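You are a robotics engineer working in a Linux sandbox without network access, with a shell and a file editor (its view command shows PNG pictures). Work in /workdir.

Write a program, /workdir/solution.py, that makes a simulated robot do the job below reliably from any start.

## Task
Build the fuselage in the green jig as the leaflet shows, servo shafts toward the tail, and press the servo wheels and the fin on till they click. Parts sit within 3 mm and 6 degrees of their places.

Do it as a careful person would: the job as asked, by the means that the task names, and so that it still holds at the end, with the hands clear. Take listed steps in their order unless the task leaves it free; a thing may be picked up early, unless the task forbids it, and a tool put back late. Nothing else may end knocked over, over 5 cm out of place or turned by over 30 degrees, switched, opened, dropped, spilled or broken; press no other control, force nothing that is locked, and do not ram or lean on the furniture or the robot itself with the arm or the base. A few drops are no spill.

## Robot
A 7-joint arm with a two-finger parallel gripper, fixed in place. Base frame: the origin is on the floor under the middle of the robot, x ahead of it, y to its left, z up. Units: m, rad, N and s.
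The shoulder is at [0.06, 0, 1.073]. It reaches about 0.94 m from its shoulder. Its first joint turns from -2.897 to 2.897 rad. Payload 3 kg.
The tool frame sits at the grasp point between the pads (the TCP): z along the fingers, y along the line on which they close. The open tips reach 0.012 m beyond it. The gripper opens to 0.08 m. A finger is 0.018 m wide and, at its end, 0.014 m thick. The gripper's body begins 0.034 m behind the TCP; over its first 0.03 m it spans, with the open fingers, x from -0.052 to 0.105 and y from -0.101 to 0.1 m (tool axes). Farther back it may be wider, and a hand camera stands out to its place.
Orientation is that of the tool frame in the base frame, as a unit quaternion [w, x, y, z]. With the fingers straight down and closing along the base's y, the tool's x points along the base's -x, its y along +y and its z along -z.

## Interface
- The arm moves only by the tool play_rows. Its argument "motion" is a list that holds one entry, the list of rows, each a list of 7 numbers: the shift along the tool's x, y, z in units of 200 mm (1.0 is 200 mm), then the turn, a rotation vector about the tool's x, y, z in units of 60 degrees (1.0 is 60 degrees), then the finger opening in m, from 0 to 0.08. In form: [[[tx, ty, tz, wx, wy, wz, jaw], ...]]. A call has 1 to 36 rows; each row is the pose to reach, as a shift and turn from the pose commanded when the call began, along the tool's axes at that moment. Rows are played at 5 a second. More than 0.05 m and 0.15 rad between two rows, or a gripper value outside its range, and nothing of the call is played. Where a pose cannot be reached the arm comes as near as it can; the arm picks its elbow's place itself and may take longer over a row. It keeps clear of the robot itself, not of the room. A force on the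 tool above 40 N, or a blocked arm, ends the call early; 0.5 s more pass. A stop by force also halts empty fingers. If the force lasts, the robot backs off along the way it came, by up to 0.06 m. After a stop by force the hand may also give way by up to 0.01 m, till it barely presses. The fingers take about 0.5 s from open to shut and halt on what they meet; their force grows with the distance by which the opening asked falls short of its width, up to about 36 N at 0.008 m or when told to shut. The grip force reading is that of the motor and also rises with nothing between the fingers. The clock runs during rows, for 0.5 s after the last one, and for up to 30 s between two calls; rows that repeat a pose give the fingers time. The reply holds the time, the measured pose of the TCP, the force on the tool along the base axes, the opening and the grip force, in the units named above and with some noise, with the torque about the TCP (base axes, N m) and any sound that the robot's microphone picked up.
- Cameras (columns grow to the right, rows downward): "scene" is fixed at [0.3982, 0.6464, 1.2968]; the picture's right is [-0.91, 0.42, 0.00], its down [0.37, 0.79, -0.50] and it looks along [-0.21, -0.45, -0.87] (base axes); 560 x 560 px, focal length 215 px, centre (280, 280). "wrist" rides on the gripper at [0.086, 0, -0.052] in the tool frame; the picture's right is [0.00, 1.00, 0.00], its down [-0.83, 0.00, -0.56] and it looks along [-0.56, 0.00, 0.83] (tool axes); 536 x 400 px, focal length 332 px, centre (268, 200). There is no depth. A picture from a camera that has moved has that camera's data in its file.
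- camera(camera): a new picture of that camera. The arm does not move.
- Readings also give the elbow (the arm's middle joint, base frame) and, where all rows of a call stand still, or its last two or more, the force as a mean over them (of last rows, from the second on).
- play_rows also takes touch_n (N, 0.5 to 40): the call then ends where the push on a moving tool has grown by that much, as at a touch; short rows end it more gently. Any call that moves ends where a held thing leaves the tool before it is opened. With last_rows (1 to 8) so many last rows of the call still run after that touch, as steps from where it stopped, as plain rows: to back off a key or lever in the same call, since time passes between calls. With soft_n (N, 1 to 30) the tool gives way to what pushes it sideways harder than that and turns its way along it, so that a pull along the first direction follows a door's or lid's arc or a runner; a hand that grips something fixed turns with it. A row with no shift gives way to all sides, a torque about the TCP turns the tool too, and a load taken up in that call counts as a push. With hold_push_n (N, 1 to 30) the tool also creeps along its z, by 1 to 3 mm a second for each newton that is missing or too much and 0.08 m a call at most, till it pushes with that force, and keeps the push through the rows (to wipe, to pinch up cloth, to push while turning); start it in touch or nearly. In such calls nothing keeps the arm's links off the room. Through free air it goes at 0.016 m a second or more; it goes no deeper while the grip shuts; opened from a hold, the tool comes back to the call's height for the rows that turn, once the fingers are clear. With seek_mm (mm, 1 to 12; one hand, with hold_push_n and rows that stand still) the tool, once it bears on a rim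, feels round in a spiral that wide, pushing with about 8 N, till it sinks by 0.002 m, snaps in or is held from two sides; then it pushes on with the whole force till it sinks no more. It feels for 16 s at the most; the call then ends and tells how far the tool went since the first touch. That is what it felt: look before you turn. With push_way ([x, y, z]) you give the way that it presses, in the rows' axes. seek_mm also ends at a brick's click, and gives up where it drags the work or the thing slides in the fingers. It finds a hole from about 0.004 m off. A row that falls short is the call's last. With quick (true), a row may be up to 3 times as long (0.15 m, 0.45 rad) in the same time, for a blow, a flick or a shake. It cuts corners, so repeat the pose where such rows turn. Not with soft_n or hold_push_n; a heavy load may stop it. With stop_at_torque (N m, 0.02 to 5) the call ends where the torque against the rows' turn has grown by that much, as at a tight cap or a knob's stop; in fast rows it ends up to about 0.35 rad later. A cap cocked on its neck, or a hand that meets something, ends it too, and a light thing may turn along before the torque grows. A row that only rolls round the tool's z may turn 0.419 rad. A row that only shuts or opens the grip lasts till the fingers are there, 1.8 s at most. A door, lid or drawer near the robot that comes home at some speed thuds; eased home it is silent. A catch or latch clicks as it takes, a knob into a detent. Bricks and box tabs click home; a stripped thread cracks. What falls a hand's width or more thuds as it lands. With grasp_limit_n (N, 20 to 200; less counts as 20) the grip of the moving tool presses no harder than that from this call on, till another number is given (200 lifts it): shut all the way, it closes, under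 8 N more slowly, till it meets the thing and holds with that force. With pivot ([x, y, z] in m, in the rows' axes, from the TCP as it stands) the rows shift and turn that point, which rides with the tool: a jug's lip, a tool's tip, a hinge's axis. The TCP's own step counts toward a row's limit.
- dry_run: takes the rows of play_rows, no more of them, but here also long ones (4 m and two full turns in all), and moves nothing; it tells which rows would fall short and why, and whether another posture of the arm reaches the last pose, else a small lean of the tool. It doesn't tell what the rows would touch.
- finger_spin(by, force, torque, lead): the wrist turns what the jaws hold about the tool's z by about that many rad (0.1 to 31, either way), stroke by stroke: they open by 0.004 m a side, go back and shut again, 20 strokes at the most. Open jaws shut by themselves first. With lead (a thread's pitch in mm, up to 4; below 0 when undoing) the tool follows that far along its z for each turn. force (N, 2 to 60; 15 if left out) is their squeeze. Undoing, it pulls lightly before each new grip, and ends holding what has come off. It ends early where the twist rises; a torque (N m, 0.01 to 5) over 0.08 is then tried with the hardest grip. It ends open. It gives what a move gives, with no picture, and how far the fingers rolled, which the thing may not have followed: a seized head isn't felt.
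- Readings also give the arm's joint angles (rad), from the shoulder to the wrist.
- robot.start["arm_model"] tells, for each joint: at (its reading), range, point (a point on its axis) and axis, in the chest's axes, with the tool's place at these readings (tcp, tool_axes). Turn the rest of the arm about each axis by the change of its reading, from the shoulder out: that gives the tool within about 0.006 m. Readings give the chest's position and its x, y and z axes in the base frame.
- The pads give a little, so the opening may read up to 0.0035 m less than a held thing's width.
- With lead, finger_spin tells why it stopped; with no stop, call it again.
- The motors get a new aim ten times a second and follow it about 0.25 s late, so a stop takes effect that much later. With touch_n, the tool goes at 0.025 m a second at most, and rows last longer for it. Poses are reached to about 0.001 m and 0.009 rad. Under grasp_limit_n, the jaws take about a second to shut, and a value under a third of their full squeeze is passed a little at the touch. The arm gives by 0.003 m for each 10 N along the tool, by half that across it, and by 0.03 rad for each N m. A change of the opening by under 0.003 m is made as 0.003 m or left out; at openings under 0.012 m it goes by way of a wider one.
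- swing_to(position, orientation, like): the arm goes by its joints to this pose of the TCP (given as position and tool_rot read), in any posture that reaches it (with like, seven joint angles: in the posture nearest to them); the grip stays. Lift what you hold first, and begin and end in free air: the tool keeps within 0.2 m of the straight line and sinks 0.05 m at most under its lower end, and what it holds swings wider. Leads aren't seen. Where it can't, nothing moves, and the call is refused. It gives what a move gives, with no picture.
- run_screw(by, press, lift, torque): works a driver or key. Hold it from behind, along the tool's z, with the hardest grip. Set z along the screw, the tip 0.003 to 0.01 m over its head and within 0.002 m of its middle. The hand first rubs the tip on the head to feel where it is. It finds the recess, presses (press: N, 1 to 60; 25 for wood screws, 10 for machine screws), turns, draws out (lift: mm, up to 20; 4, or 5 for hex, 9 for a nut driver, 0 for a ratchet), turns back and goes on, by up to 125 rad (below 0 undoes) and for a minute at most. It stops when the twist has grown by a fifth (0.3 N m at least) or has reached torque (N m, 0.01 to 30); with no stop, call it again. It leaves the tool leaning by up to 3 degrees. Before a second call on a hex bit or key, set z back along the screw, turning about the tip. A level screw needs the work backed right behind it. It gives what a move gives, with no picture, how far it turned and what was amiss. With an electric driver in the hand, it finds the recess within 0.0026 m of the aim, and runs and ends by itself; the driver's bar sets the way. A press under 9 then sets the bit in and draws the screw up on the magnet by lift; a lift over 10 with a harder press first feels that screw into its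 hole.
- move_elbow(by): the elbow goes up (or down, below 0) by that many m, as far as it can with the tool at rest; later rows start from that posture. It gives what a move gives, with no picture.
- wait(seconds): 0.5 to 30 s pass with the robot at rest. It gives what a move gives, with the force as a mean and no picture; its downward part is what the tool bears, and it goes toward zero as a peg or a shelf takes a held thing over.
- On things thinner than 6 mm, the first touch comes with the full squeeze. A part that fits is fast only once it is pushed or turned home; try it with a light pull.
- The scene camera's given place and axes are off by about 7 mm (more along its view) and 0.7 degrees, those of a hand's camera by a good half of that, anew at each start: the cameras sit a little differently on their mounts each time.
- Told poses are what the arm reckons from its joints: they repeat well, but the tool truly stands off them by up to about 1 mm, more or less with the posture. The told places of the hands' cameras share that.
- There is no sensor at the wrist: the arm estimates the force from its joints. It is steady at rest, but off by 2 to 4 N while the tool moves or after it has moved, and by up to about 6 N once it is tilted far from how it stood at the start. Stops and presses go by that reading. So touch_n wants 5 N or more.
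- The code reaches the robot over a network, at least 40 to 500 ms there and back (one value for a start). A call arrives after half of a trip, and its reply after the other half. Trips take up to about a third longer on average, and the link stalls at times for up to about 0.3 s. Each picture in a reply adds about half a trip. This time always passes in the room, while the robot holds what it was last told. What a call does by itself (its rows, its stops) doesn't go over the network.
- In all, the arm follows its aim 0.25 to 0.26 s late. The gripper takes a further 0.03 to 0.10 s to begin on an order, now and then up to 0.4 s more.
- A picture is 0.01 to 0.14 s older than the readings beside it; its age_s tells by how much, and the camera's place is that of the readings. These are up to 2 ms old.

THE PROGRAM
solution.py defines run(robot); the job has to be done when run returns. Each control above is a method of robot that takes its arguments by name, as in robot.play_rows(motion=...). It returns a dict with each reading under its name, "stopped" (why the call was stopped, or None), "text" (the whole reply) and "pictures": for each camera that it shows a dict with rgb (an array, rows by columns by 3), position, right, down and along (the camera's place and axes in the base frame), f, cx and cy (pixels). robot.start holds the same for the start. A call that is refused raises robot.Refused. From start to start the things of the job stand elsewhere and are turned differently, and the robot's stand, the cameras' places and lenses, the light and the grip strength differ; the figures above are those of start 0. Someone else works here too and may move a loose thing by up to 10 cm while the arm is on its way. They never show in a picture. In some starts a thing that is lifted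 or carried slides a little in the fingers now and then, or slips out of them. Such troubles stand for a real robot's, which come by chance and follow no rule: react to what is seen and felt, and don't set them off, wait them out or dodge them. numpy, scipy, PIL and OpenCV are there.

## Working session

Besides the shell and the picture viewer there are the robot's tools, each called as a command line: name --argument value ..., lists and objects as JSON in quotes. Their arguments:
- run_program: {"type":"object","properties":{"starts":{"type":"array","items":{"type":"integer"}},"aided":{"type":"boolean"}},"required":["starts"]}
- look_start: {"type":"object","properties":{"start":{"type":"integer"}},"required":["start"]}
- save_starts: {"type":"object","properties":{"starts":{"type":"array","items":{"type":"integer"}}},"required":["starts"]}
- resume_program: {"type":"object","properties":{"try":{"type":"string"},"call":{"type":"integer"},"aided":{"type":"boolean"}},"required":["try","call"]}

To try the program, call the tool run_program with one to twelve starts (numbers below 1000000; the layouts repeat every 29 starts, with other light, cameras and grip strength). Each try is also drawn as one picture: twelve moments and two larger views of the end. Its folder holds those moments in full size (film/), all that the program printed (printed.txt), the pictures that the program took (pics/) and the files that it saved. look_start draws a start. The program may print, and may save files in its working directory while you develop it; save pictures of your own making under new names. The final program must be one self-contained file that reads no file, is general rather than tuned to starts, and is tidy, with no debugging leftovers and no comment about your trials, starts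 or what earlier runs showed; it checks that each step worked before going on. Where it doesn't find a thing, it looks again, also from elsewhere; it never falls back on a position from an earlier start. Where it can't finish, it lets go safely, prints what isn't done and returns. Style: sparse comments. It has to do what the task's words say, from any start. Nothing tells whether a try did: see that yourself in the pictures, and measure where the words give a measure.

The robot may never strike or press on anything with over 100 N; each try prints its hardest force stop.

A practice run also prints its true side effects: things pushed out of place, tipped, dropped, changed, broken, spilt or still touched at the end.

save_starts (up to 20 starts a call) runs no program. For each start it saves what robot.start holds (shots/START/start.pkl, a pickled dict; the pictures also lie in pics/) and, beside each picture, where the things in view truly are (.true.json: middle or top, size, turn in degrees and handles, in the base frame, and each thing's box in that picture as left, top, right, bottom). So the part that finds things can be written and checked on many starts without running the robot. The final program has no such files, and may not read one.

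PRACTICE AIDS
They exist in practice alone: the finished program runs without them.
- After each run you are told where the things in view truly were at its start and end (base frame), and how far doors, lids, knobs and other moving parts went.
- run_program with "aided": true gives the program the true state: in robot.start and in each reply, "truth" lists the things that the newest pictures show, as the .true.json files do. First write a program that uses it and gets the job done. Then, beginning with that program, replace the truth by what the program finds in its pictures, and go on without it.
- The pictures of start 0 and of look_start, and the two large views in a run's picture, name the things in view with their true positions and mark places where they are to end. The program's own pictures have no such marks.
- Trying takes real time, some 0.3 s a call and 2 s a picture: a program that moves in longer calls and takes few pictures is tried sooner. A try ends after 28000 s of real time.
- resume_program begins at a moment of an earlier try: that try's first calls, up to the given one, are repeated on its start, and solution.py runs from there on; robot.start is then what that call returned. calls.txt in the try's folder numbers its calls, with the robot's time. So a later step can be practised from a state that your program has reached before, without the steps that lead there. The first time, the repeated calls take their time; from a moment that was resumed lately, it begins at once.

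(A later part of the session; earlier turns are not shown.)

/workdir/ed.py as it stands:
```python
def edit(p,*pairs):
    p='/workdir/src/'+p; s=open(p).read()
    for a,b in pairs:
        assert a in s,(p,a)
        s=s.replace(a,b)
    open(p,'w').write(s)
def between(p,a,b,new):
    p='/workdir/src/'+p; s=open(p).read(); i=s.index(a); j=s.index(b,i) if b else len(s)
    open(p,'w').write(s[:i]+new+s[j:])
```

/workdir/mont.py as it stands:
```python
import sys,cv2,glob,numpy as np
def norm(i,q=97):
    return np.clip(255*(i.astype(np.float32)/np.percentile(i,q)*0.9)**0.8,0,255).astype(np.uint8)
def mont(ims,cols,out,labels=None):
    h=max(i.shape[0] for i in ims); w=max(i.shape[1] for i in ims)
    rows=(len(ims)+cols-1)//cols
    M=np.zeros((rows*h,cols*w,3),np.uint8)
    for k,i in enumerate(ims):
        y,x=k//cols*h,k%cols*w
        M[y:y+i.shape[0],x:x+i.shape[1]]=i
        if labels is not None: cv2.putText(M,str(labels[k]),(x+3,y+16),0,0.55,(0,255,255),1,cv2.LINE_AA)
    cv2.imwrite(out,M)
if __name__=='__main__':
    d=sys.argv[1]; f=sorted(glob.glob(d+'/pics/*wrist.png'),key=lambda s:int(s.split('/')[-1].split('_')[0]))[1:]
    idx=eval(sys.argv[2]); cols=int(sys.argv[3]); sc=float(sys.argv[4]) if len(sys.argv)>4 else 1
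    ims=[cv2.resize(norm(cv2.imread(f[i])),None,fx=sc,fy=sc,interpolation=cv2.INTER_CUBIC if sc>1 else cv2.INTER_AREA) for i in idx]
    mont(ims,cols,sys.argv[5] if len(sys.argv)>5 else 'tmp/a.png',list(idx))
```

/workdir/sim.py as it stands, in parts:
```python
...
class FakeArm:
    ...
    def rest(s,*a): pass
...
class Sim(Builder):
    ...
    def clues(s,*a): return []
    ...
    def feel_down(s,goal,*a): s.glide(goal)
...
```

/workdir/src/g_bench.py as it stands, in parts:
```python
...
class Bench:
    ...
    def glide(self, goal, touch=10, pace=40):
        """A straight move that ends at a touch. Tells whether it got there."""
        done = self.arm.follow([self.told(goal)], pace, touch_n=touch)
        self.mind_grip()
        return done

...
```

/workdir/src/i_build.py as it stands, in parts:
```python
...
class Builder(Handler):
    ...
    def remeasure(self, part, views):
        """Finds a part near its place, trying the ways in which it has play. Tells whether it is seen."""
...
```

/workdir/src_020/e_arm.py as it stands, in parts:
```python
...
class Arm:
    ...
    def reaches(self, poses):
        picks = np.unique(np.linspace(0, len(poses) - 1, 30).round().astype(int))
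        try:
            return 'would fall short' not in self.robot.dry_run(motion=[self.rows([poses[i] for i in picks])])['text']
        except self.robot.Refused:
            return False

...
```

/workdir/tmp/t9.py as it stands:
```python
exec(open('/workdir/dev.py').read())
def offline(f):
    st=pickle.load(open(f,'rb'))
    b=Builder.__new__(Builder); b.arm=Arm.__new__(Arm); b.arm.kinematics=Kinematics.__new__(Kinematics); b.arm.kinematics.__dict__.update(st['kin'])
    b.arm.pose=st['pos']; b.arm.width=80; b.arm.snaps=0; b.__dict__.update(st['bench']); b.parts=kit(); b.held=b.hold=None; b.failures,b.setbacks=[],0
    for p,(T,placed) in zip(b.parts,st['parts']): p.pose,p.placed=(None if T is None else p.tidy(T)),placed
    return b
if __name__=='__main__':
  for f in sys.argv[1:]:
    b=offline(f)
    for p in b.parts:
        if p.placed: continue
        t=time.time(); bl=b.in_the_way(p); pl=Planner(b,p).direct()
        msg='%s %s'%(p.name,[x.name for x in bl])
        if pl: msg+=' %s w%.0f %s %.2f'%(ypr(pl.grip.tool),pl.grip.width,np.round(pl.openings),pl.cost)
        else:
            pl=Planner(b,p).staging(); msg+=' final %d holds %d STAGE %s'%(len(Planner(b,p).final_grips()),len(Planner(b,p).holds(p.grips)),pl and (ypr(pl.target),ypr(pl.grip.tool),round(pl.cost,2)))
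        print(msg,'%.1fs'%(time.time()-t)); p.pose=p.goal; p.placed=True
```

```bash
cd /workdir && cat sim.py dev.py build.py
```

```text
"""sim.py layouts... : offline run of the planner with a perfect arm and perfect sight"""
__name0__=__name__; __name__='x'
exec(open('/workdir/tmp/t9.py').read())
class Ref(Exception): pass
class FakeArm:
    def __init__(s,b):
        s.kinematics=b.arm.kinematics; s.pose=b.arm.pose; s.width=s.jaw=80; s.snaps=0; s.stopped=None; s.force=np.zeros(3); s.b=b
        s.joints=s.kinematics.solve([s.pose])[0][0]; s.robot=type('R',(),{'Refused':Ref})
    def follow(s,path,pace=40,**o):
        s.pose=path[-1]; q,st=s.kinematics.solve([s.pose]); s.joints=q[0]
        if not np.isfinite(st[0]): OUT.append('   ! unreachable '+ypr(s.b.tool)+' q4 %.2f'%q[0,3])
        return True
    def play(s,poses,**o):
        if o.get('hold_push_n',0)>=20: s.snaps+=1
    def set_jaw(s,mm): s.jaw=s.width=mm if mm else s.grip
    def rest(s,*a): pass
    def swing(s,g,q): s.pose=g; s.joints=q
class Seen:
    def __init__(s,shape,T,*a,**k): s.pose=T; s.edges=s.colours=s.quality=s.score=1; s.found=True
Sighting=Fit=Seen
def in_hand(shape,tool,grasped,*a): return tool@grasped,False
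def best_views(*a): return []
OUT=[]
def log(*a):
    if a[0] in('aside','TROUBLE','TROUBLE again','tour') or a[0]=='plan' and (VERB or a[-1]>6): OUT.append('   '+' '.join(map(_fmt,a)))
def checkpoint(*a): pass
def print_(*a): pass
Fitting.push=lambda s,d,**k: s.arm.follow([s.bench.told(s.short_of(max(d,0)))])
class Sim(Builder):
    def look(s): return None
    def shoot(s): return None,None
    def register(s,*a): return None
    def clues(s,*a): return []
    def find(s,part,*a,**k): part.prior=np.eye(6); return True
    def feel_down(s,goal,*a): s.glide(goal)
    def grasp(s,part,hold,views): s.arm.grip=hold.grip.width; super().grasp(part,hold,views)
    def set_down(s,plan):
        part=s.held; super().set_down(plan)
        if part.home is not None and np.allclose(plan.target,part.home): part.pose=part.home
        else: part.pose=shift(z=-part.cloud()[:,2].min())@part.pose
def make(f):
    b=offline(f); b.__class__=Sim; b.drift=np.eye(4); b.arm=FakeArm(b); return b
VERB=False
if __name0__=='__main__':
    import builtins,io,contextlib
    for n in sys.argv[1:]:
        if n=='-v': VERB=True; continue
        t=time.time(); b=make(n if '/' in n else f'lay/{n}.pkl'); OUT.clear()
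        with contextlib.redirect_stdout(io.StringIO()):
            for p in b.parts:
                if not b.place(p): OUT.append('   FAILED '+p.name+' '+ypr(p.pose)); p.pose,p.placed=p.goal,True
        print(n,'%.0fs'%(time.time()-t)); print('\n'.join(dict.fromkeys(OUT)),flush=True)
import sys,os,glob,pickle,json,time
sys.path.insert(0,'/workdir')
for f in sorted(glob.glob('/workdir/src/*.py')): exec(compile(open(f).read(),f,'exec'))
from mont import mont,norm
def things(i):
    t=json.load(open(f'/workdir/shots/{i}/pics/000_scene.true.json'))['things']
    tw=json.load(open(f'/workdir/shots/{i}/pics/000_wrist.true.json'))['things']
    for x in tw:
        if not any(y['name']==x['name'] and y['centre']==x['centre'] for y in t): t.append(x)
    return t
def true_jig(t):
    F=[x for x in t if x['name'] in('forked former','firewall','low former','window former')]
    X={'forked former':-15,'firewall':97,'low former':209,'window former':321}
    R=turn(EZ,F[0]['yaw']-90)
    o=np.mean([np.array(x['centre'])*1000-apply(R,(X[x['name']],105,0)) for x in F],0); o[2]=740
    return pose(o)@R
def draw(view,bodies,s=3,crop=None,others=(),col=(0,255,0)):
    im=cv2.resize(norm(view.rgb[...,::-1]),None,fx=s,fy=s,interpolation=cv2.INTER_CUBIC); allp=[]
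    for k,(sh,T) in enumerate(bodies):
        t=Trace(view,sh,T,[b for j,b in enumerate(bodies) if j!=k]+list(others),most=5000)
        for p,a,r in zip(t.pixels,t.along,t.rim):
            q=(p+.5)*s-.5; allp.append(q)
            if col is None: continue
            cv2.line(im,tuple(((q-a*1.2)*16).astype(int)),tuple(((q+a*1.2)*16).astype(int)),col if r else (0,255,255),1,cv2.LINE_AA,4)
    if crop:
        c=(np.min(allp,0)+np.max(allp,0))/2 if allp else np.zeros(2); w,h=(crop,crop) if np.isscalar(crop) else crop
        x=int(np.clip(c[0]-w/2,0,max(im.shape[1]-w,0))); y=int(np.clip(c[1]-h/2,0,max(im.shape[0]-h,0))); im=im[y:y+h,x:x+w]
    return im
def ypr(T): return '(%.1f %.1f %.1f | %.1f %.1f %.1f)'%(*T[:3,3],*Rotation.from_matrix(T[:3,:3]).as_euler('ZYX',degrees=True))
def hand_at(mount,jaw): return [(FINGERS[s],inv(mount)@shift(y=s*jaw/2)) for s in (-1,1)]
class Data:
    def __init__(s,n):
        d=sorted(glob.glob(f'/workdir/runs/01[0-9]_start{n}/log.pkl'))[0]
        L=s.L=pickle.load(open(d,'rb')); s.J,s.M,cams=pickle.load(open(d.replace('log','cal'),'rb')); s.n=n
        allv=L['views']+[v for t,c in L['close'] for v in c]
        V=[None if v is None else View(v[1],c,hand_at(s.M,80)) for v,c in zip(allv,cams)]
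        k=len(L['views']); s.survey=V[:k]; s.things=[t for t in L['things'] if 'yaw' in t]
        for t in s.things: t['at']=apply(inv(s.J),np.array(t['centre'])*1000); t['hd']=(t['yaw']-heading(s.J)+180)%360-180
        s.close=[(t,[v for v in V[k+2*i:k+2*i+2] if v is not None]) for i,(t,c) in enumerate(L['close'])]
        for t,_ in s.close: t['at']=apply(inv(s.J),np.array(t['centre'])*1000); t['hd']=(t['yaw']-heading(s.J)+180)%360-180
def crop(view,p,mm=40,out=160):
    c=view.project(np.array(p,float)); r=mm*view.f/np.linalg.norm(view.camera[:3,3]-p); s=out/(2*r)
    return cv2.warpAffine(norm(view.rgb[...,::-1]),np.array([[-s,0,out/2+s*c[0]],[0,-s,out/2+s*c[1]]]),(out,out),flags=cv2.INTER_CUBIC)
def notes(run):
    out=[]
    with open(f'/workdir/runs/{run}/notes.pkl','rb') as f:
        while True:
            try: out.append(pickle.load(f))
            except EOFError: return out
def note_views(n):
    return [View(dict(rgb=cv2.imdecode(b,1),f=f,cx=c[0]+.5,cy=c[1]+.5),cam,list(zip((FINGERS[-1],FINGERS[1]),H))) for b,f,c,cam,H in n['views']]
_K=[]
def KIT():
    if not _K: _K.extend(kit())
    return _K
def note_bodies(n,*without): return [(FIXTURES,np.eye(4))]+[(LEAFLET,n['leaflet'])]+[(p.shape,T) for i,(p,T) in enumerate(zip(KIT(),n['poses'])) if T is not None and i not in without]
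def truths(run):
    out={}
    with open(f'/workdir/runs/{run}/truth.pkl','rb') as f:
        while True:
            try: c,t=pickle.load(f); out[c]=t
            except EOFError: return out
import glob,sys
final=len(sys.argv)>1 and sys.argv[1]=='final'
out=''
for f in sorted(glob.glob('/workdir/src/*.py')):
    s=open(f).read()
    if final:
        if 'z_dev' in f: continue
        s=s.replace('builder = restore(robot) or Builder(robot)  # dev','builder = Builder(robot)')
        s=''.join(l for l in s.splitlines(True) if not l.rstrip().endswith('# dev'))
    out+=s
if len(sys.argv)>1 and not final: out+=open(sys.argv[1]).read()
compile(out,'solution.py','exec')
open('/workdir/solution.py','w').write(out); print(len(out.splitlines()),'lines')
```

```bash
cd /workdir && python3 - <<'E'
from ed import edit
edit('sim.py',("    def rest(s,*a): pass\n","    def rest(s,*a): pass\n    def reaches(s,p): return True\n"),
("    def feel_down(s,goal,*a): s.glide(goal)\n","    def feel_down(s,goal,*a): s.glide(goal); return False\n"),
("if a[0] in('aside','TROUBLE','TROUBLE again','tour')","if a[0] in('aside','TROUBLE','TROUBLE again','tour','no low way')"))
E
export OMP_NUM_THREADS=1 PYTHONWARNINGS=ignore; (time python3 sim.py 12 13 14 16 > tmp/s1.txt 2>&1 &) ; time python3 sim.py 17 18 20 21 2>&1 | cut -c1-200; sleep 20; cut -c1-200 tmp/s1.txt
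```

```text
Still running in the background as job /tmp/bash_jobs.1000/44f1621a32c0 (pid 7305).Traceback (most recent call last):
  File "<stdin>", line 2, in <module>
  File "/workdir/ed.py", line 2, in edit
    p='/workdir/src/'+p; s=open(p).read()
                           ~~~~^^^
FileNotFoundError: [Errno 2] No such file or directory: '/workdir/src/sim.py'
```

```bash
cd /workdir && kill -- -$(cat /tmp/bash_jobs.1000/44f1621a32c0/pid); pkill -f sim.py; python3 - <<'E'
from ed import edit
edit('../sim.py',("    def rest(s,*a): pass\n","    def rest(s,*a): pass\n    def reaches(s,p): return True\n"),
("    def feel_down(s,goal,*a): s.glide(goal)\n","    def feel_down(s,goal,*a): s.glide(goal); return False\n"),
("if a[0] in('aside','TROUBLE','TROUBLE again','tour')","if a[0] in('aside','TROUBLE','TROUBLE again','tour','no low way')"))
E
export OMP_NUM_THREADS=1 PYTHONWARNINGS=ignore; (timeout 400 python3 sim.py 12 13 > tmp/s1.txt 2>&1 &) ; time timeout 400 python3 sim.py 17 18 2>&1 | cut -c1-200; sleep 5; cut -c1-200 tmp/s1.txt
```

```text
17 44s
   aside receiver (-20.0 175.0 22.4|-150.0 0.0 -15.0) (0.0 -9.2 7.7|-90.0 50.0 180.0) 26.00 40.00 40.00 False 7.40
   aside boom (-80.0 190.0 8.0|60.0 0.0 0.0) (66.7 0.0 9.8|180.0 -10.0 180.0) 10 24.00 24.00 False 4.89
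   aside servo (-124.7 145.0 5.9|-90.0 0.0 -90.0) (0.0 -8.6 -4.6|90.0 -75.0 180.0) 32 46.00 46.00 True 16.31
   aside servo (-80.0 39.9 17.0|180.0 0.0 -15.0) (0.0 -9.6 -0.8|90.0 -60.0 180.0) 32 46.00 46.00 False 9.20
   TROUBLE 'NoneType' object has no attribute 'camera' Traceback (most recent call last): /   File "/workdir/src/i_build.py", line 402, in attempt /     step(*arguments) /     ~~~~^^^^^^^^^^^^ /   Fil
   aside hatch (-65.0 190.0 5.0|180.0 0.0 0.0) (13.3 0.0 19.5|180.0 20.0 180.0) 36 58.00 50.00 True 6.80
18 30s
   aside boom (-80.0 -50.0 8.0|-90.0 0.0 0.0) (-115.0 0.0 8.0|0.0 0.0 180.0) 10 24.00 24.00 False 5.67
   aside servo (-80.0 -140.0 16.7|0.0 0.0 8.0) (0.0 10.3 7.4|90.0 40.0 180.0) 32 41.00 46.00 False 10.01
   TROUBLE 'NoneType' object has no attribute 'camera' Traceback (most recent call last): /   File "/workdir/src/i_build.py", line 402, in attempt /     step(*arguments) /     ~~~~^^^^^^^^^^^^ /   Fil
   no low way
12 25s
   aside boom (-80.0 -50.0 8.0|-90.0 0.0 0.0) (-115.0 0.0 8.0|0.0 0.0 180.0) 10 24.00 24.00 False 5.57
   ! unreachable (570.8 -127.9 38.9 | -86.6 27.1 -180.0) q4 2.44
   TROUBLE 'NoneType' object has no attribute 'camera' Traceback (most recent call last): /   File "/workdir/src/i_build.py", line 402, in attempt /     step(*arguments) /     ~~~~^^^^^^^^^^^^ /   Fil
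real	1m14.522s
user	1m11.933s
sys	0m1.644s
```

```bash
cd /workdir && python3 - <<'E'
from ed import edit
edit('../sim.py',("    def clues(s,*a): return []\n","    def clues(s,*a): return []\n    def remeasure(s,*a): return True\n"))
E
python3 build.py && ls STOP DROP 2>&1; cat sm.py fin.py lg.sh
```

```text
2369 lines
ls: cannot access 'STOP': No such file or directory
ls: cannot access 'DROP': No such file or directory
"""sm.py run-prefix: one line per run: steps per part (a=aside, p=plan, T=trouble)"""
import sys,glob,re
for d in sorted(glob.glob('/workdir/runs/'+sys.argv[1]+'*')):
    out=[]; last=None; res='-'
    try: L=open(d+'/log.txt').read().splitlines()
    except FileNotFoundError: continue
    for l in L:
        w=l.split()
        if w[1]=='=====':
            if w[2]!=last: out.append(' %s:'%w[2]); last=w[2]
            out.append('.')
        elif w[1]=='aside': out.append('a(%s)'%w[2][:4])
        elif w[1]=='plan': out.append('p')
        elif w[1]=='TROUBLE': out.append('T')
        elif w[1]=='DROP': out.append('D')
        elif w[1]=='astray' and w[2]!='[]': out.append(' ASTRAY'+''.join(w[2:]))
        elif w[1]=='RESULT': res=' '.join(w[2:4])
        elif 'left the tool' in l: out.append('S')
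        elif '40 N' in l: out.append('F')
    s=re.sub(r' \d+:\.p(?= )','',''.join(out)+' ')
    print(d.split('start')[-1],'L%d'%(int(d.split('start')[-1])%29),res,s[:330])
"""fin.py run-prefix: last true offsets (aided runs) of the parts from their goals; prints those over a limit"""
exec(open('/workdir/dev.py').read())
NAMES={'small battery':[0],'receiver':[1],'firewall':[2],'window former':[3],'forked former':[4],'low former':[5],'fuselage side':[6,7],'tail boom':[8],'servo plate':[9],'micro servo':[10,11],'servo wheel':[12,13],'wing dowel':[14,15],'nose hatch':[16],'tailplane':[17],'tail fin':[18]}
G={0:(45,0,35),1:(135,0,40),2:(0,0,32.5),3:(90,0,42),4:(180,0,42),5:(270,0,29),6:(135,31,49),7:(135,-31,49),8:(330,0,49.5),9:(225,0,60.5),10:(225,17,62),11:(225,-17,62),12:(230.5,17,78.5),13:(230.5,-17,78.5),14:(107,0,72),15:(163,0,72),16:(39.3,0,69.5),17:(465,0,53),18:(469,0,96)}
lim=float(sys.argv[2]) if len(sys.argv)>2 else 1.6
for d in sorted(glob.glob('/workdir/runs/'+sys.argv[1]+'*')):
    run=os.path.basename(d)
    if not os.path.exists(d+'/truth.pkl'): continue
    T=truths(run); Jt=true_jig(things(int(run.split('start')[1])%29)); last={}
    for c in sorted(T):
        for t in T[c]:
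            if 'yaw' in t and t['name'] in NAMES:
                p=apply(inv(Jt),np.array(t['centre'])*1000); k=min(NAMES[t['name']],key=lambda k:np.linalg.norm(p-G[k]))
                if np.linalg.norm(p-G[k])<20: last[k]=(p-G[k],t['tilt'],(t['yaw']-heading(Jt)+45)%90-45,c)
    s=''
    for k in range(19):
        if k not in last: s+=' %d:?'%k; continue
        e,tilt,yaw,c=last[k]
        if np.linalg.norm(e)>lim or (k not in(14,15) and min(tilt,180-tilt)>2) or (abs(yaw)>2 and k not in (12,13)): s+=' %d:(%.1f %.1f %.1f t%d y%.0f)'%(k,*e,tilt,yaw)
    print(run[4:],s)
#!/bin/bash
# lg.sh run [from] [to]
awk -v a=${2:-38} -v b=${3:-99999} '$1>=a && $1<=b' /workdir/runs/$1/log.txt | grep -v drift | sed -e 's/play_rows stopped in row [0-9]*: the force on the tool changed by as much as was asked.*got/TOUCH/' -e 's/ \[\]$//' -e 's/-0\.0\b/0/g; s/\b0\.0\b/0/g; s/\b0\./\./g' | cut -c1-${W:-170}
```

run_program --starts '[70,71,72,73,74,75,76,77,78,79,80,81]' --aided true

```text
start 70: the program ran to its end; ended at 1001 s after 633 calls; force stops 0; side effects: none; picture: runs/023_start70/film.png
truly, at the start (base frame, m): forked former middle [0.327, 0.606, 0.781], turned 45.0 degrees; firewall middle [0.406, 0.527, 0.772], turned 45.0 degrees; low former middle [0.486, 0.448, 0.768], turned 45.0 degrees; window former middle [0.565, 0.369, 0.781], turned 45.0 degrees; nose hatch middle [0.739, 0.363, 0.754], turned -19.0 degrees; wing dowel middle [0.468, 0.146, 0.759], turned 45.0 degrees; wing dowel middle [0.497, 0.175, 0.759], turned 45.0 degrees; fuselage side middle [0.192, 0.283, 0.776], turned -49.0 degrees; fuselage side middle [0.238, 0.33, 0.779], turned -45.0 degrees; tail boom middle [0.276, 0.371, 0.772], turned -45.0 degrees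; tailplane middle [0.394, 0.101, 0.754], turned 42.0 degrees; micro servo middle [0.485, 0.0, 0.756], turned 19.0 degrees; micro servo middle [0.755, 0.081, 0.76], turned -132.0 degrees; small battery middle [0.652, 0.056, 0.76], turned -48.0 degrees; receiver middle [0.653, 0.333, 0.761], turned 150.0 degrees; servo plate middle [0.71, 0.128, 0.755], turned 50.0 degrees
truly, at the end (base frame, m): forked former middle [0.391, 0.394, 0.782], turned -45.0 degrees; firewall middle [0.264, 0.521, 0.773], turned 135.0 degrees; low former middle [0.455, 0.33, 0.769], turned 135.0 degrees; window former middle [0.327, 0.457, 0.782], turned -45.0 degrees; nose hatch middle [0.739, 0.363, 0.754], turned -19.0 degrees; fuselage side middle [0.381, 0.448, 0.789], turned -45.0 degrees; fuselage side middle [0.337, 0.403, 0.789], turned -45.0 degrees; tail boom middle [0.498, 0.287, 0.79], turned -45.0 degrees; micro servo middle [0.411, 0.349, 0.802], turned -45.0 degrees; micro servo middle [0.434, 0.373, 0.802], turned -45.0 degrees; small battery middle [0.296, 0.489, 0.775], turned -45.0 degrees; receiver middle [0.36, 0.426, 0.78], turned 135.0 degrees; servo plate middle [0.422, 0.362, 0.801], turned 135.0 degrees; servo wheel middle [0.438, 0.369, 0.819], turned -45.0 degrees; fuselage leaflet middle [0.548, 0.58, 0.873], turned -44.0 degrees
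truly, parts that move: vice jaw slides from 0 (shut) to 80 (open) mm: 0 at the start, 0 to 0 on the way, 0 at the end; vice handle turns from 0 (shut) to 7200 (open) degrees: 0 at the start, 0 to 0 on the way, 0 at the end
Setback: the grip on the servo failed
Setback: no place to look from
Setback: no place to look from
Setback: no place to look from
Setback: no place to look from
Setback: no place to look from
Setback: no place to look from
Setback: no place to look from
RESULT ['servo wheel', 'dowel', 'dowel', 'hatch', 'tailplane', 'fin']

start 71: the program ran to its end; ended at 2960 s after 1615 calls; force stops 0; side effects: none; picture: runs/023_start71/film.png
truly, at the start (base frame, m): forked former middle [0.66, 0.297, 0.781], turned 0.0 degrees; firewall middle [0.66, 0.185, 0.772], turned 0.0 degrees; low former middle [0.66, 0.073, 0.768], turned 0.0 degrees; window former middle [0.66, -0.039, 0.781], turned 0.0 degrees; nose hatch middle [0.734, -0.188, 0.754], turned -59.0 degrees; wing dowel middle [0.435, -0.128, 0.759], turned 0.0 degrees; wing dowel middle [0.475, -0.128, 0.759], turned 0.0 degrees; fuselage side middle [0.357, 0.165, 0.779], turned -90.0 degrees; fuselage side middle [0.394, 0.164, 0.779], turned -95.0 degrees; tail boom middle [0.524, 0.26, 0.771], turned 75.0 degrees; tailplane middle [0.365, -0.111, 0.754], turned 1.0 degrees; micro servo middle [0.352, -0.263, 0.756], turned 30.0 degrees; micro servo middle [0.436, -0.213, 0.756], turned 171.0 degrees; small battery middle [0.699, -0.039, 0.756], turned 71.0 degrees; receiver middle [0.457, -0.399, 0.761], turned -108.0 degrees; servo plate middle [0.584, -0.26, 0.745], turned 4.0 degrees
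truly, at the end (base frame, m): forked former middle [0.636, 0.105, 0.796], turned -87.0 degrees; firewall middle [0.608, 0.268, 0.761], turned -180.0 degrees; low former middle [0.629, 0.014, 0.773], turned -95.0 degrees; window former middle [0.613, 0.174, 0.765], turned -150.0 degrees; nose hatch middle [0.734, -0.188, 0.754], turned -59.0 degrees; wing dowel middle [0.435, -0.128, 0.759], turned 0.0 degrees; wing dowel middle [0.667, 0.181, 0.806], turned -67.0 degrees; fuselage side middle [0.609, 0.149, 0.813], turned -87.0 degrees; fuselage side middle [0.665, 0.152, 0.785], turned -86.0 degrees; tail boom middle [0.634, -0.049, 0.781], turned -93.0 degrees; tailplane middle [0.365, -0.111, 0.754], turned 1.0 degrees; micro servo middle [0.667, 0.062, 0.807], turned -86.0 degrees; micro servo middle [0.636, 0.06, 0.821], turned -86.0 degrees; small battery middle [0.558, 0.236, 0.775], turned 90.0 degrees; receiver middle [0.592, 0.147, 0.766], turned 89.0 degrees; servo plate middle [0.65, 0.061, 0.812], turned 94.0 degrees
Setback: the side slipped out of the fingers
Setback: the servo wheel has moved
Setback: the dowel does not go in
Setback: the dowel met something on its way
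Setback: the dowel met something on its way
Setback: the dowel met something on its way
Setback: the dowel was not found
Setback: the dowel was not found
Setback: the dowel was not found
Setback: the dowel was not found
Setback: the dowel has moved
Setback: the dowel was not found
RESULT ['dowel', 'dowel', 'hatch', 'tailplane', 'fin']

start 72: the program ran to its end; ended at 3818 s after 2393 calls; force stops 1, the hardest at 40 N; side effects: none; picture: runs/023_start72/film.png
truly, at the start (base frame, m): forked former middle [0.327, 0.677, 0.781], turned 45.0 degrees; firewall middle [0.406, 0.598, 0.772], turned 45.0 degrees; low former middle [0.486, 0.519, 0.768], turned 45.0 degrees; window former middle [0.565, 0.439, 0.781], turned 45.0 degrees; nose hatch middle [0.689, 0.336, 0.754], turned -61.0 degrees; wing dowel middle [0.468, 0.217, 0.759], turned 45.0 degrees; wing dowel middle [0.497, 0.245, 0.759], turned 45.0 degrees; fuselage side middle [0.22, 0.319, 0.773], turned -41.0 degrees; fuselage side middle [0.261, 0.416, 0.777], turned -40.0 degrees; tail boom middle [0.349, 0.467, 0.773], turned 133.0 degrees; tailplane middle [0.422, 0.15, 0.754], turned 49.0 degrees; micro servo middle [0.677, 0.239, 0.76], turned 77.0 degrees; micro servo middle [0.502, 0.046, 0.756], turned 58.0 degrees; small battery middle [0.66, 0.13, 0.76], turned 144.0 degrees; receiver middle [0.548, 0.149, 0.761], turned -124.0 degrees; servo plate middle [0.856, 0.263, 0.744], turned 102.0 degrees
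truly, at the end (base frame, m): forked former middle [0.513, 0.39, 0.757], turned 75.0 degrees; firewall middle [0.259, 0.664, 0.75], turned 125.0 degrees; low former middle [0.564, 0.325, 0.782], turned 117.0 degrees; window former middle [0.366, 0.569, 0.77], turned -64.0 degrees; nose hatch middle [0.322, 0.626, 0.765], turned -45.0 degrees; wing dowel middle [0.478, 0.203, 0.771], turned -115.0 degrees; wing dowel middle [0.444, 0.621, 0.752], turned -48.0 degrees; fuselage side middle [0.519, 0.454, 0.793], turned -57.0 degrees; fuselage side middle [0.457, 0.247, 0.775], turned -119.0 degrees; tail boom middle [0.594, 0.271, 0.793], turned -64.0 degrees; tailplane middle [0.654, 0.152, 0.775], turned -63.0 degrees; micro servo middle [0.526, 0.334, 0.771], turned -115.0 degrees; micro servo middle [0.439, 0.321, 0.761], turned -102.0 degrees; small battery middle [0.298, 0.561, 0.775], turned 135.0 degrees; receiver middle [0.362, 0.5, 0.781], turned -45.0 degrees; servo plate middle [0.531, 0.334, 0.789], turned -126.0 degrees
Setback: something is in the way: stopped in row 2: the force on the tool changed by as much as was asked; the commanded pose now lies on the row's line, as far along as the tool got
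Setback: something is in the way: stopped in row 2: the force on the tool changed by as much as was asked; the commanded pose now lies on the row's line, as far along as the tool got
Setback: something is in the way: stopped in row 2: the force on the tool changed by as much as was asked; the commanded pose now lies on the row's line, as far along as the tool got
Setback: something is in the way: stopped in row 2: the force on the tool changed by as much as was asked; the commanded pose now lies on the row's line, as far along as the tool got
Setback: something is in the way: stopped in row 2: the force on the tool changed by as much as was asked; the commanded pose now lies on the row's line, as far along as the tool got
Setback: the fingers met something by the dowel
Setback: the fingers met something by the dowel
Setback: the dowel cannot be gripped
Setback: the dowel cannot be gripped
Setback: the dowel cannot be gripped
Setback: the dowel cannot be gripped
Setback: the fingers met something by the dowel
Setback: the dowel cannot be gripped
Setback: the dowel cannot be gripped
Setback: the dowel was not found
Setback: the dowel was not found
Setback: the dowel was not found
Setback: the dowel cannot be gripped
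Setback: the dowel cannot be gripped
Setback: the dowel cannot be gripped
Setback: the dowel was not found
Setback: the hatch cannot be gripped
Setback: the hatch cannot be gripped
Setback: the hatch cannot be gripped
Setback: the hatch cannot be gripped
Setback: the hatch cannot be gripped
Setback: the hatch cannot be gripped
Setback: the hatch cannot be gripped
Setback: the tailplane cannot be gripped
Setback: the tailplane cannot be gripped
Setback: the tailplane cannot be gripped
Setback: the tailplane cannot be gripped
Setback: the tailplane cannot be gripped
Setback: the tailplane cannot be gripped
Setback: the tailplane cannot be gripped
RESULT ['receiver', 'window former', 'forked former', 'low former', 'side', 'side', 'servo plate', 'servo', 'servo wheel', 'servo wheel', 'dowel', 'dowel', 'hatch', 'tailplane', 'fin']

start 73: the program ran to its end; ended at 1713 s after 1071 calls; force stops 0; side effects: none; picture: runs/023_start73/film.png
truly, at the start (base frame, m): forked former middle [0.292, 0.641, 0.781], turned 45.0 degrees; firewall middle [0.371, 0.562, 0.772], turned 45.0 degrees; low former middle [0.45, 0.483, 0.768], turned 45.0 degrees; window former middle [0.53, 0.404, 0.781], turned 45.0 degrees; nose hatch middle [0.699, 0.365, 0.754], turned -131.0 degrees; wing dowel middle [0.433, 0.181, 0.759], turned 45.0 degrees; wing dowel middle [0.461, 0.21, 0.759], turned 45.0 degrees; fuselage side middle [0.119, 0.414, 0.777], turned -47.0 degrees; fuselage side middle [0.246, 0.356, 0.777], turned -44.0 degrees; tail boom middle [0.173, 0.517, 0.754], turned 136.0 degrees; tailplane middle [0.395, 0.125, 0.754], turned 41.0 degrees; micro servo middle [0.493, 0.124, 0.756], turned 39.0 degrees; micro servo middle [0.67, 0.036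, 0.756], turned -160.0 degrees; small battery middle [0.707, 0.131, 0.76], turned -147.0 degrees; receiver middle [0.609, 0.323, 0.761], turned 24.0 degrees; servo plate middle [0.855, 0.318, 0.741], turned 163.0 degrees
truly, at the end (base frame, m): forked former middle [0.356, 0.43, 0.782], turned -45.0 degrees; firewall middle [0.228, 0.557, 0.773], turned -45.0 degrees; low former middle [0.419, 0.366, 0.769], turned -45.0 degrees; window former middle [0.292, 0.493, 0.782], turned -45.0 degrees; nose hatch middle [0.256, 0.528, 0.809], turned -45.0 degrees; wing dowel middle [0.342, 0.44, 0.812], turned -45.0 degrees; wing dowel middle [0.303, 0.481, 0.812], turned -45.0 degrees; fuselage side middle [0.346, 0.484, 0.789], turned -45.0 degrees; fuselage side middle [0.302, 0.439, 0.789], turned -45.0 degrees; tail boom middle [0.462, 0.323, 0.79], turned -45.0 degrees; tailplane middle [0.557, 0.228, 0.793], turned -45.0 degrees; micro servo middle [0.399, 0.41, 0.802], turned -45.0 degrees; micro servo middle [0.375, 0.386, 0.802], turned -45.0 degrees; small battery middle [0.261, 0.524, 0.775], turned -45.0 degrees; receiver middle [0.325, 0.461, 0.78], turned -45.0 degrees; servo plate middle [0.387, 0.398, 0.801], turned 135.0 degrees
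Setback: the hand met something by the servo
Setback: no free way for the arm
RESULT []

start 74: the program ran to its end; ended at 5709 s after 3154 calls; force stops 0; side effects: none; picture: runs/023_start74/film.png
truly, at the start (base frame, m): forked former middle [0.292, 0.783, 0.781], turned 45.0 degrees; firewall middle [0.371, 0.704, 0.772], turned 45.0 degrees; low former middle [0.45, 0.625, 0.768], turned 45.0 degrees; window former middle [0.529, 0.545, 0.781], turned 45.0 degrees; nose hatch middle [0.624, 0.462, 0.754], turned 123.0 degrees; wing dowel middle [0.433, 0.323, 0.759], turned 45.0 degrees; wing dowel middle [0.461, 0.351, 0.759], turned 45.0 degrees; fuselage side middle [0.157, 0.462, 0.776], turned -43.0 degrees; fuselage side middle [0.203, 0.507, 0.779], turned -45.0 degrees; tail boom middle [0.203, 0.676, 0.769], turned 100.0 degrees; tailplane middle [0.383, 0.246, 0.754], turned 45.0 degrees; micro servo middle [0.631, 0.367, 0.746], turned 45.0 degrees; micro servo middle [0.469, 0.135, 0.756], turned -36.0 degrees; small battery middle [0.344, 0.395, 0.756], turned 45.0 degrees; receiver middle [0.798, 0.316, 0.764], turned -78.0 degrees; servo plate middle [0.694, 0.265, 0.752], turned 168.0 degrees
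truly, at the end (base frame, m): forked former middle [0.575, 0.483, 0.744], turned 135.0 degrees; firewall middle [0.235, 0.592, 0.752], turned -135.0 degrees; low former middle [0.456, 0.491, 0.757], turned -109.0 degrees; window former middle [0.303, 0.538, 0.755], turned -135.0 degrees; nose hatch middle [0.166, 0.659, 0.763], turned -46.0 degrees; wing dowel middle [0.302, 0.68, 0.767], turned 30.0 degrees; wing dowel middle [0.437, 0.582, 0.755], turned -168.0 degrees; fuselage side middle [0.24, 0.666, 0.786], turned -54.0 degrees; fuselage side middle [0.522, 0.626, 0.75], turned 135.0 degrees; tail boom middle [0.599, 0.456, 0.768], turned -166.0 degrees; tailplane middle [0.468, 0.423, 0.771], turned -167.0 degrees; micro servo middle [0.478, 0.548, 0.748], turned 52.0 degrees; micro servo middle [0.486, 0.553, 0.763], turned -1.0 degrees; small battery middle [0.258, 0.665, 0.775], turned 135.0 degrees; receiver middle [0.329, 0.64, 0.771], turned 165.0 degrees; servo plate middle [0.526, 0.602, 0.751], turned -74.0 degrees
truly, parts that move: vice jaw slides from 0 (shut) to 80 (open) mm: 0 at the start, 0 to 0 on the way, 0 at the end; vice handle turns from 0 (shut) to 7200 (open) degrees: 0 at the start, 0 to 0 on the way, 0 at the end
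e dowel cannot be gripped
Setback: the dowel cannot be gripped
Setback: the dowel cannot be gripped
Setback: the dowel cannot be gripped
Setback: the dowel cannot be gripped
Setback: the dowel cannot be gripped
Setback: the dowel cannot be gripped
Setback: the dowel cannot be gripped
Setback: the dowel cannot be gripped
Setback: the dowel cannot be gripped
Setback: the dowel cannot be gripped
Setback: the dowel cannot be gripped
Setback: the dowel cannot be gripped
Setback: the dowel cannot be gripped
Setback: the dowel cannot be gripped
Setback: the dowel cannot be gripped
Setback: the hatch cannot be gripped
Setback: the hatch cannot be gripped
Setback: the hatch cannot be gripped
Setback: the hatch cannot be gripped
Setback: the hatch cannot be gripped
Setback: the hatch cannot be gripped
Setback: the hatch cannot be gripped
Setback: the tailplane cannot be gripped
Setback: the tailplane cannot be gripped
Setback: the tailplane cannot be gripped
Setback: the tailplane cannot be gripped
Setback: the tailplane cannot be gripped
Setback: the tailplane cannot be gripped
Setback: the tailplane cannot be gripped
Setback: the dowel cannot be gripped
Setback: the dowel cannot be gripped
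Setback: the dowel cannot be gripped
Setback: the dowel cannot be gripped
Setback: the dowel cannot be gripped
Setback: the dowel cannot be gripped
Setback: the dowel cannot be gripped
Setback: the dowel cannot be gripped
Setback: the dowel cannot be gripped
Setback: the dowel cannot be gripped
Setback: the dowel cannot be gripped
Setback: the dowel cannot be gripped
Setback: the dowel cannot be gripped
Setback: the dowel cannot be gripped
Setback: the hatch cannot be gripped
Setback: the hatch cannot be gripped
Setback: the hatch cannot be gripped
Setback: the hatch cannot be gripped
Setback: the hatch cannot be gripped
Setback: the hatch cannot be gripped
Setback: the hatch cannot be gripped
Setback: the fin met something on its way
Setback: the fin met something on its way
Setback: the fin met something on its way
Setback: the fin met something on its way
Setback: the tailplane cannot be gripped
Setback: the tailplane cannot be gripped
Setback: the fin met something on its way
Setback: the tailplane cannot be gripped
Setback: the tailplane cannot be gripped
Setback: the fin was not found
RESULT ['battery', 'receiver', 'firewall', 'window former', 'low former', 'side', 'side', 'servo plate', 'servo', 'servo wheel', 'servo wheel', 'dowel', 'dowel', 'hatch', 'tailplane', 'fin']

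start 75: the program crashed; ended at 1229 s after 686 calls; force stops 1, the hardest at 40 N; side effects: none; picture: runs/023_start75/film.png
truly, at the start (base frame, m): forked former middle [0.571, -0.292, 0.781], turned -45.0 degrees; firewall middle [0.492, -0.371, 0.772], turned -45.0 degrees; low former middle [0.412, -0.45, 0.768], turned -45.0 degrees; window former middle [0.333, -0.53, 0.781], turned -45.0 degrees; nose hatch middle [0.202, -0.823, 0.754], turned -115.0 degrees; wing dowel middle [0.111, -0.433, 0.759], turned -45.0 degrees; wing dowel middle [0.139, -0.461, 0.759], turned -45.0 degrees; fuselage side middle [0.251, -0.162, 0.777], turned -135.0 degrees; fuselage side middle [0.278, -0.196, 0.777], turned -135.0 degrees; tail boom middle [0.373, -0.225, 0.764], turned 26.0 degrees; tailplane middle [0.065, -0.387, 0.754], turned -45.0 degrees; micro servo middle [0.029, -0.494, 0.746], turned -68.0 degrees; micro servo middle [0.016, -0.644, 0.76], turned -26.0 degrees; small battery middle [0.068, -0.545, 0.759], turned 43.0 degrees; receiver middle [-0.044, -0.465, 0.748], turned 50.0 degrees; servo plate middle [0.107, -0.623, 0.749], turned 106.0 degrees
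truly, at the end (base frame, m): forked former middle [0.359, -0.355, 0.782], turned -135.0 degrees; firewall middle [0.486, -0.228, 0.773], turned -135.0 degrees; window former middle [0.422, -0.292, 0.782], turned 45.0 degrees; nose hatch middle [0.202, -0.823, 0.754], turned -115.0 degrees; wing dowel middle [0.111, -0.433, 0.759], turned -45.0 degrees; wing dowel middle [0.139, -0.461, 0.759], turned -45.0 degrees; fuselage side middle [0.413, -0.345, 0.789], turned -135.0 degrees; fuselage side middle [0.368, -0.302, 0.789], turned -135.0 degrees; tail boom middle [0.253, -0.461, 0.79], turned -135.0 degrees; tailplane middle [0.065, -0.387, 0.754], turned -45.0 degrees; micro servo middle [0.516, -0.121, 0.746], turned -110.0 degrees; micro servo middle [0.016, -0.644, 0.76], turned -26.0 degrees; small battery middle [0.454, -0.261, 0.775], turned -135.0 degrees; receiver middle [0.39, -0.324, 0.78], turned -135.0 degrees; servo plate middle [0.327, -0.387, 0.801], turned -135.0 degrees; tail fin middle [0.14, -0.737, 0.785], turned -135.0 degrees
truly, parts that move: vice jaw slides from 0 (shut) to 80 (open) mm: 0 at the start, 0 to 0 on the way, 0 at the end
t
    step(*arguments)
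    ~~~~^^^^^^^^^^^^
  File "solution.py", line 2238, in advance
    self.carry(part, plan, views)
    ~~~~~~~~~~^^^^^^^^^^^^^^^^^^^
  File "solution.py", line 2177, in carry
    self.set_down(plan)
    ~~~~~~~~~~~~~^^^^^^
  File "solution.py", line 2061, in set_down
    self.travel(shift(z=25) @ plan.target @ inv(self.hold))
    ~~~~~~~~~~~^^^^^^^^^^^^^^^^^^^^^^^^^^^^^^^^^^^^^^^^^^^^
  File "solution.py", line 1423, in travel
    if self.held and self.skim(goal) or self.cross(goal):
                                        ~~~~~~~~~~^^^^^^
  File "solution.py", line 1485, in cross
    self.swing(self.told(ends[down]), q_ends[down])
    ~~~~~~~~~~^^^^^^^^^^^^^^^^^^^^^^^^^^^^^^^^^^^^^
  File "solution.py", line 1502, in swing
    raise Trouble(f'the swing was stopped: {self.arm.stopped}')
<run_path>.Trouble: the swing was stopped: the force on the tool passed its limit at 40 N (the readings are from after the stop); the commanded pose is now the measured one

During handling of the above exception, another exception occurred:

Traceback (most recent call last):
  File "solution.py", line 2290, in run
    if dev_build(builder): return  # dev
       ~~~~~~~~~^^^^^^^^^
  File "solution.py", line 2367, in dev_build
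    try: m = b.build(); log('RESULT', [p.name for p in m]); print('RESULT', [p.name for p in m])
             ~~~~~~~^^
  File "solution.py", line 2271, in build
    if not all(self.place(part) for part in self.parts):
           ~~~^^^^^^^^^^^^^^^^^^^^^^^^^^^^^^^^^^^^^^^^^
  File "solution.py", line 2271, in <genexpr>
    if not all(self.place(part) for part in self.parts):
               ~~~~~~~~~~^^^^^^
  File "solution.py", line 2258, in place
    self.attempt(self.advance, part)
    ~~~~~~~~~~~~^^^^^^^^^^^^^^^^^^^^
  File "solution.py", line 2249, in attempt
    self.let_go()
    ~~~~~~~~~~~^^
  File "solution.py", line 2084, in let_go
    self.release(self.held_width + 14)
    ~~~~~~~~~~~~^^^^^^^^^^^^^^^^^^^^^^
  File "solution.py", line 2056, in release
    self.rise(30)
    ~~~~~~~~~^^^^
  File "solution.py", line 1419, in rise
    raise Trouble(f'the hand is caught: {self.arm.stopped}')
<run_path>.Trouble: the hand is caught: stopped in row 1: the arm was blocked; the commanded pose is now the measured one

start 76: the program ran to its end; ended at 1019 s after 609 calls; force stops 2, the hardest at 40 N; side effects: none; picture: runs/023_start76/film.png
truly, at the start (base frame, m): forked former middle [0.61, 0.347, 0.781], turned 0.0 degrees; firewall middle [0.61, 0.235, 0.772], turned 0.0 degrees; low former middle [0.61, 0.123, 0.768], turned 0.0 degrees; window former middle [0.61, 0.011, 0.781], turned 0.0 degrees; nose hatch middle [0.616, -0.131, 0.754], turned -125.0 degrees; wing dowel middle [0.385, -0.078, 0.759], turned 0.0 degrees; wing dowel middle [0.425, -0.078, 0.759], turned 0.0 degrees; fuselage side middle [0.307, 0.215, 0.779], turned -90.0 degrees; fuselage side middle [0.352, 0.215, 0.779], turned -90.0 degrees; tail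 boom middle [0.407, 0.217, 0.772], turned -90.0 degrees; tailplane middle [0.314, -0.091, 0.754], turned 0.0 degrees; micro servo middle [0.41, -0.354, 0.746], turned 38.0 degrees; micro servo middle [0.535, -0.346, 0.756], turned 156.0 degrees; small battery middle [0.693, 0.084, 0.756], turned 105.0 degrees; receiver middle [0.409, -0.166, 0.761], turned 47.0 degrees; servo plate middle [0.741, -0.24, 0.741], turned 110.0 degrees
truly, at the end (base frame, m): forked former middle [0.505, 0.152, 0.782], turned -90.0 degrees; firewall middle [0.505, 0.332, 0.773], turned -90.0 degrees; low former middle [0.505, 0.062, 0.769], turned 90.0 degrees; window former middle [0.505, 0.242, 0.782], turned -90.0 degrees; nose hatch middle [0.616, -0.131, 0.754], turned -125.0 degrees; wing dowel middle [0.385, -0.078, 0.759], turned 0.0 degrees; wing dowel middle [0.425, -0.078, 0.759], turned 0.0 degrees; fuselage side middle [0.474, 0.197, 0.789], turned -90.0 degrees; fuselage side middle [0.537, 0.197, 0.789], turned -90.0 degrees; tail boom middle [0.505, 0.002, 0.79], turned -90.0 degrees; tailplane middle [0.314, -0.091, 0.754], turned 0.0 degrees; micro servo middle [0.41, -0.354, 0.746], turned 38.0 degrees; servo plate middle [0.505, 0.107, 0.801], turned -90.0 degrees; servo wheel middle [0.469, -0.257, 0.748], turned -91.0 degrees; servo wheel middle [0.406, -0.262, 0.748], turned -109.0 degrees; vice jaw middle [0.379, -0.583, 0.751], slid to 0.0 (shut 0.0, open 0.08)
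truly, parts that move: vice jaw slides from 0 (shut) to 80 (open) mm: 0 at the start, 0 to 0 on the way, 0 at the end
Setback: something is in the way: stopped in row 1: the force on the tool changed by as much as was asked; the commanded pose now lies on the row's line, as far along as the tool got
Setback: the swing was stopped: the force on the tool passed its limit at 40 N (the readings are from after the stop); the commanded pose is now the measured one
Setback: something is in the way: stopped in row 1: the force on the tool changed by as much as was asked; the commanded pose now lies on the row's line, as far along as the tool got
Setback: something is in the way: stopped in row 1: the force on the tool changed by as much as was asked; the commanded pose now lies on the row's line, as far along as the tool got
Setback: something is in the way: stopped in row 1: the force on the tool changed by as much as was asked; the commanded pose now lies on the row's line, as far along as the tool got
Setback: the swing was stopped: the force on the tool passed its limit at 40 N (the readings are from after the stop); the commanded pose is now the measured one
Setback: something is in the way: stopped in row 1: the force on the tool changed by as much as was asked; the commanded pose now lies on the row's line, as far along as the tool got
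RESULT ['servo', 'servo wheel', 'servo wheel', 'dowel', 'dowel', 'hatch', 'tailplane', 'fin']

start 77: the program ran to its end; ended at 1933 s after 1232 calls; force stops 0; side effects: none; picture: runs/023_start77/film.png
truly, at the start (base frame, m): forked former middle [0.15, 0.783, 0.781], turned 45.0 degrees; firewall middle [0.23, 0.704, 0.772], turned 45.0 degrees; low former middle [0.309, 0.624, 0.768], turned 45.0 degrees; window former middle [0.388, 0.545, 0.781], turned 45.0 degrees; nose hatch middle [0.628, 0.591, 0.754], turned 119.0 degrees; wing dowel middle [0.292, 0.323, 0.759], turned 45.0 degrees; wing dowel middle [0.32, 0.351, 0.759], turned 45.0 degrees; fuselage side middle [0.002, 0.452, 0.773], turned -44.0 degrees; fuselage side middle [0.024, 0.517, 0.777], turned -49.0 degrees; tail boom middle [0.099, 0.547, 0.772], turned -45.0 degrees; tailplane middle [0.256, 0.272, 0.754], turned 48.0 degrees; micro servo middle [0.33, 0.144, 0.756], turned 90.0 degrees; micro servo middle [0.587, 0.262, 0.76], turned -13.0 degrees; small battery middle [0.421, 0.297, 0.756], turned 40.0 degrees; receiver middle [0.544, 0.436, 0.748], turned -173.0 degrees; servo plate middle [0.27, 0.256, 0.757], turned 123.0 degrees
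truly, at the end (base frame, m): nose hatch middle [0.628, 0.591, 0.754], turned 119.0 degrees; wing dowel middle [0.295, 0.329, 0.779], turned -139.0 degrees; fuselage side middle [0.28, 0.706, 0.755], turned -42.0 degrees; fuselage side middle [0.31, 0.285, 0.777], turned 55.0 degrees; tail boom middle [0.372, 0.529, 0.757], turned 10.0 degrees; tailplane middle [0.273, 0.26, 0.757], turned 53.0 degrees; tail fin middle [0.595, 0.352, 0.785], turned -45.0 degrees; vice jaw middle [0.645, -0.037, 0.751], slid to 0.0 (shut 0.0, open 0.08)
truly, parts that move: vice jaw slides from 0 (shut) to 80 (open) mm: 0 at the start, 0 to 0 on the way, 0 at the end
solution.py:2167: UserWarning: Gimbal lock detected. Setting third angle to zero since it is not possible to uniquely determine all angles.
  log('plan' if home else 'aside', part.name, plan.target, plan.hold.grip.tool, plan.hold.grip.width, plan.hold.opening, plan.opening, plan.hold.rough, plan.cost)  # dev
Setback: something is in the way: stopped in row 2: the force on the tool changed by as much as was asked; the commanded pose now lies on the row's line, as far along as the tool got
Setback: the dowel met something on its way
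Setback: the fingers met something by the dowel
Setback: the fingers met something by the dowel
Setback: the fingers met something by the dowel
Setback: the fingers met something by the dowel
Setback: the fingers met something by the dowel
Setback: the fingers met something by the dowel
RESULT ['dowel', 'hatch', 'tailplane', 'fin']

start 78: the program ran to its end; ended at 3893 s after 2449 calls; force stops 1, the hardest at 40 N; side effects: pod side on the floor; picture: runs/023_start78/film.png
truly, at the start (base frame, m): forked former middle [0.186, 0.747, 0.781], turned 45.0 degrees; firewall middle [0.265, 0.668, 0.772], turned 45.0 degrees; low former middle [0.344, 0.589, 0.768], turned 45.0 degrees; window former middle [0.423, 0.51, 0.781], turned 45.0 degrees; nose hatch middle [0.596, 0.445, 0.754], turned -155.0 degrees; wing dowel middle [0.327, 0.288, 0.759], turned 45.0 degrees; wing dowel middle [0.355, 0.316, 0.759], turned 45.0 degrees; fuselage side middle [0.074, 0.441, 0.779], turned -40.0 degrees; fuselage side middle [0.097, 0.472, 0.779], turned -45.0 degrees; tail boom middle [0.256, 0.563, 0.773], turned -52.0 degrees; tailplane middle [0.281, 0.242, 0.754], turned 45.0 degrees; micro servo middle [0.562, 0.337, 0.76], turned 133.0 degrees; micro servo middle [0.568, 0.267, 0.76], turned 68.0 degrees; small battery middle [0.502, 0.233, 0.76], turned -39.0 degrees; receiver middle [0.387, 0.086, 0.761], turned 17.0 degrees; servo plate middle [0.317, 0.165, 0.752], turned 15.0 degrees
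truly, at the end (base frame, m): forked former middle [0.24, 0.407, 0.741], turned 175.0 degrees; firewall middle [0.063, 0.609, 0.751], turned 45.0 degrees; low former middle [0.284, 0.362, 0.743], turned -53.0 degrees; window former middle [0.143, 0.491, 0.741], turned 134.0 degrees; nose hatch middle [0.095, 0.523, 0.753], turned 40.0 degrees; wing dowel middle [0.182, 0.358, 0.743], turned 131.0 degrees; wing dowel middle [0.045, 0.47, 0.743], turned 117.0 degrees; fuselage side middle [0.194, 0.409, 0.772], turned -14.0 degrees; tail boom middle [0.303, 0.332, 0.767], turned -38.0 degrees; tailplane middle [0.41, 0.249, 0.758], turned -39.0 degrees; micro servo middle [0.277, 0.404, 0.75], turned -48.0 degrees; small battery middle [0.152, 0.629, 0.775], turned -45.0 degrees; receiver middle [0.215, 0.564, 0.781], turned 135.0 degrees; servo plate middle [0.241, 0.41, 0.758], turned 112.0 degrees; tail fin middle [0.415, 0.244, 0.8], turned -38.0 degrees; fuselage leaflet middle [0.482, 0.739, 0.873], turned -52.0 degrees
truly, parts that move: vice jaw slides from 0 (shut) to 80 (open) mm: 0 at the start, 0 to 0 on the way, 0 at the end; vice handle turns from 0 (shut) to 7200 (open) degrees: 0 at the start, 0 to 0 on the way, 0 at the end
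Setback: the dowel met something on its way
Setback: the dowel met something on its way
Setback: the dowel met something on its way
Setback: the dowel met something on its way
Setback: the swing was stopped: the force on the tool passed its limit at 40 N (the readings are from after the stop); the commanded pose is now the measured one
Setback: the dowel met something on its way
Setback: the dowel met something on its way
Setback: something is in the way: stopped in row 1: the force on the tool changed by as much as was asked; the commanded pose now lies on the row's line, as far along as the tool got
Setback: the dowel has moved
Setback: the grip on the dowel failed
Setback: the dowel has moved
Setback: the grip on the dowel failed
Setback: the hatch cannot be gripped
Setback: the hatch cannot be gripped
Setback: the hatch cannot be gripped
Setback: the hatch cannot be gripped
Setback: the hatch cannot be gripped
Setback: the hatch cannot be gripped
Setback: the hatch cannot be gripped
Setback: the fingers met something by the dowel
Setback: the fingers met something by the dowel
Setback: the dowel cannot be gripped
Setback: the dowel cannot be gripped
Setback: the dowel cannot be gripped
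Setback: the dowel cannot be gripped
Setback: the dowel cannot be gripped
Setback: the grip on the dowel failed
Setback: the dowel has moved
Setback: the grip on the dowel failed
Setback: the grip on the dowel failed
Setback: the fingers met something by the dowel
Setback: the grip on the dowel failed
Setback: the grip on the dowel failed
Setback: the hatch cannot be gripped
Setback: the hatch cannot be gripped
Setback: the hatch cannot be gripped
Setback: the hatch cannot be gripped
Setback: the hatch cannot be gripped
Setback: the hatch cannot be gripped
Setback: the hatch cannot be gripped
Setback: the tailplane cannot be gripped
Setback: the tailplane cannot be gripped
Setback: the tailplane cannot be gripped
Setback: the tailplane cannot be gripped
Setback: the tailplane cannot be gripped
Setback: the tailplane cannot be gripped
Setback: the tailplane cannot be gripped
RESULT ['battery', 'receiver', 'firewall', 'window former', 'forked former', 'low former', 'side', 'side', 'servo plate', 'servo', 'servo wheel', 'servo wheel', 'dowel', 'dowel', 'hatch', 'tailplane', 'fin']

start 79: the program ran to its end; ended at 1969 s after 1107 calls; force stops 0; side effects: none; picture: runs/023_start79/film.png
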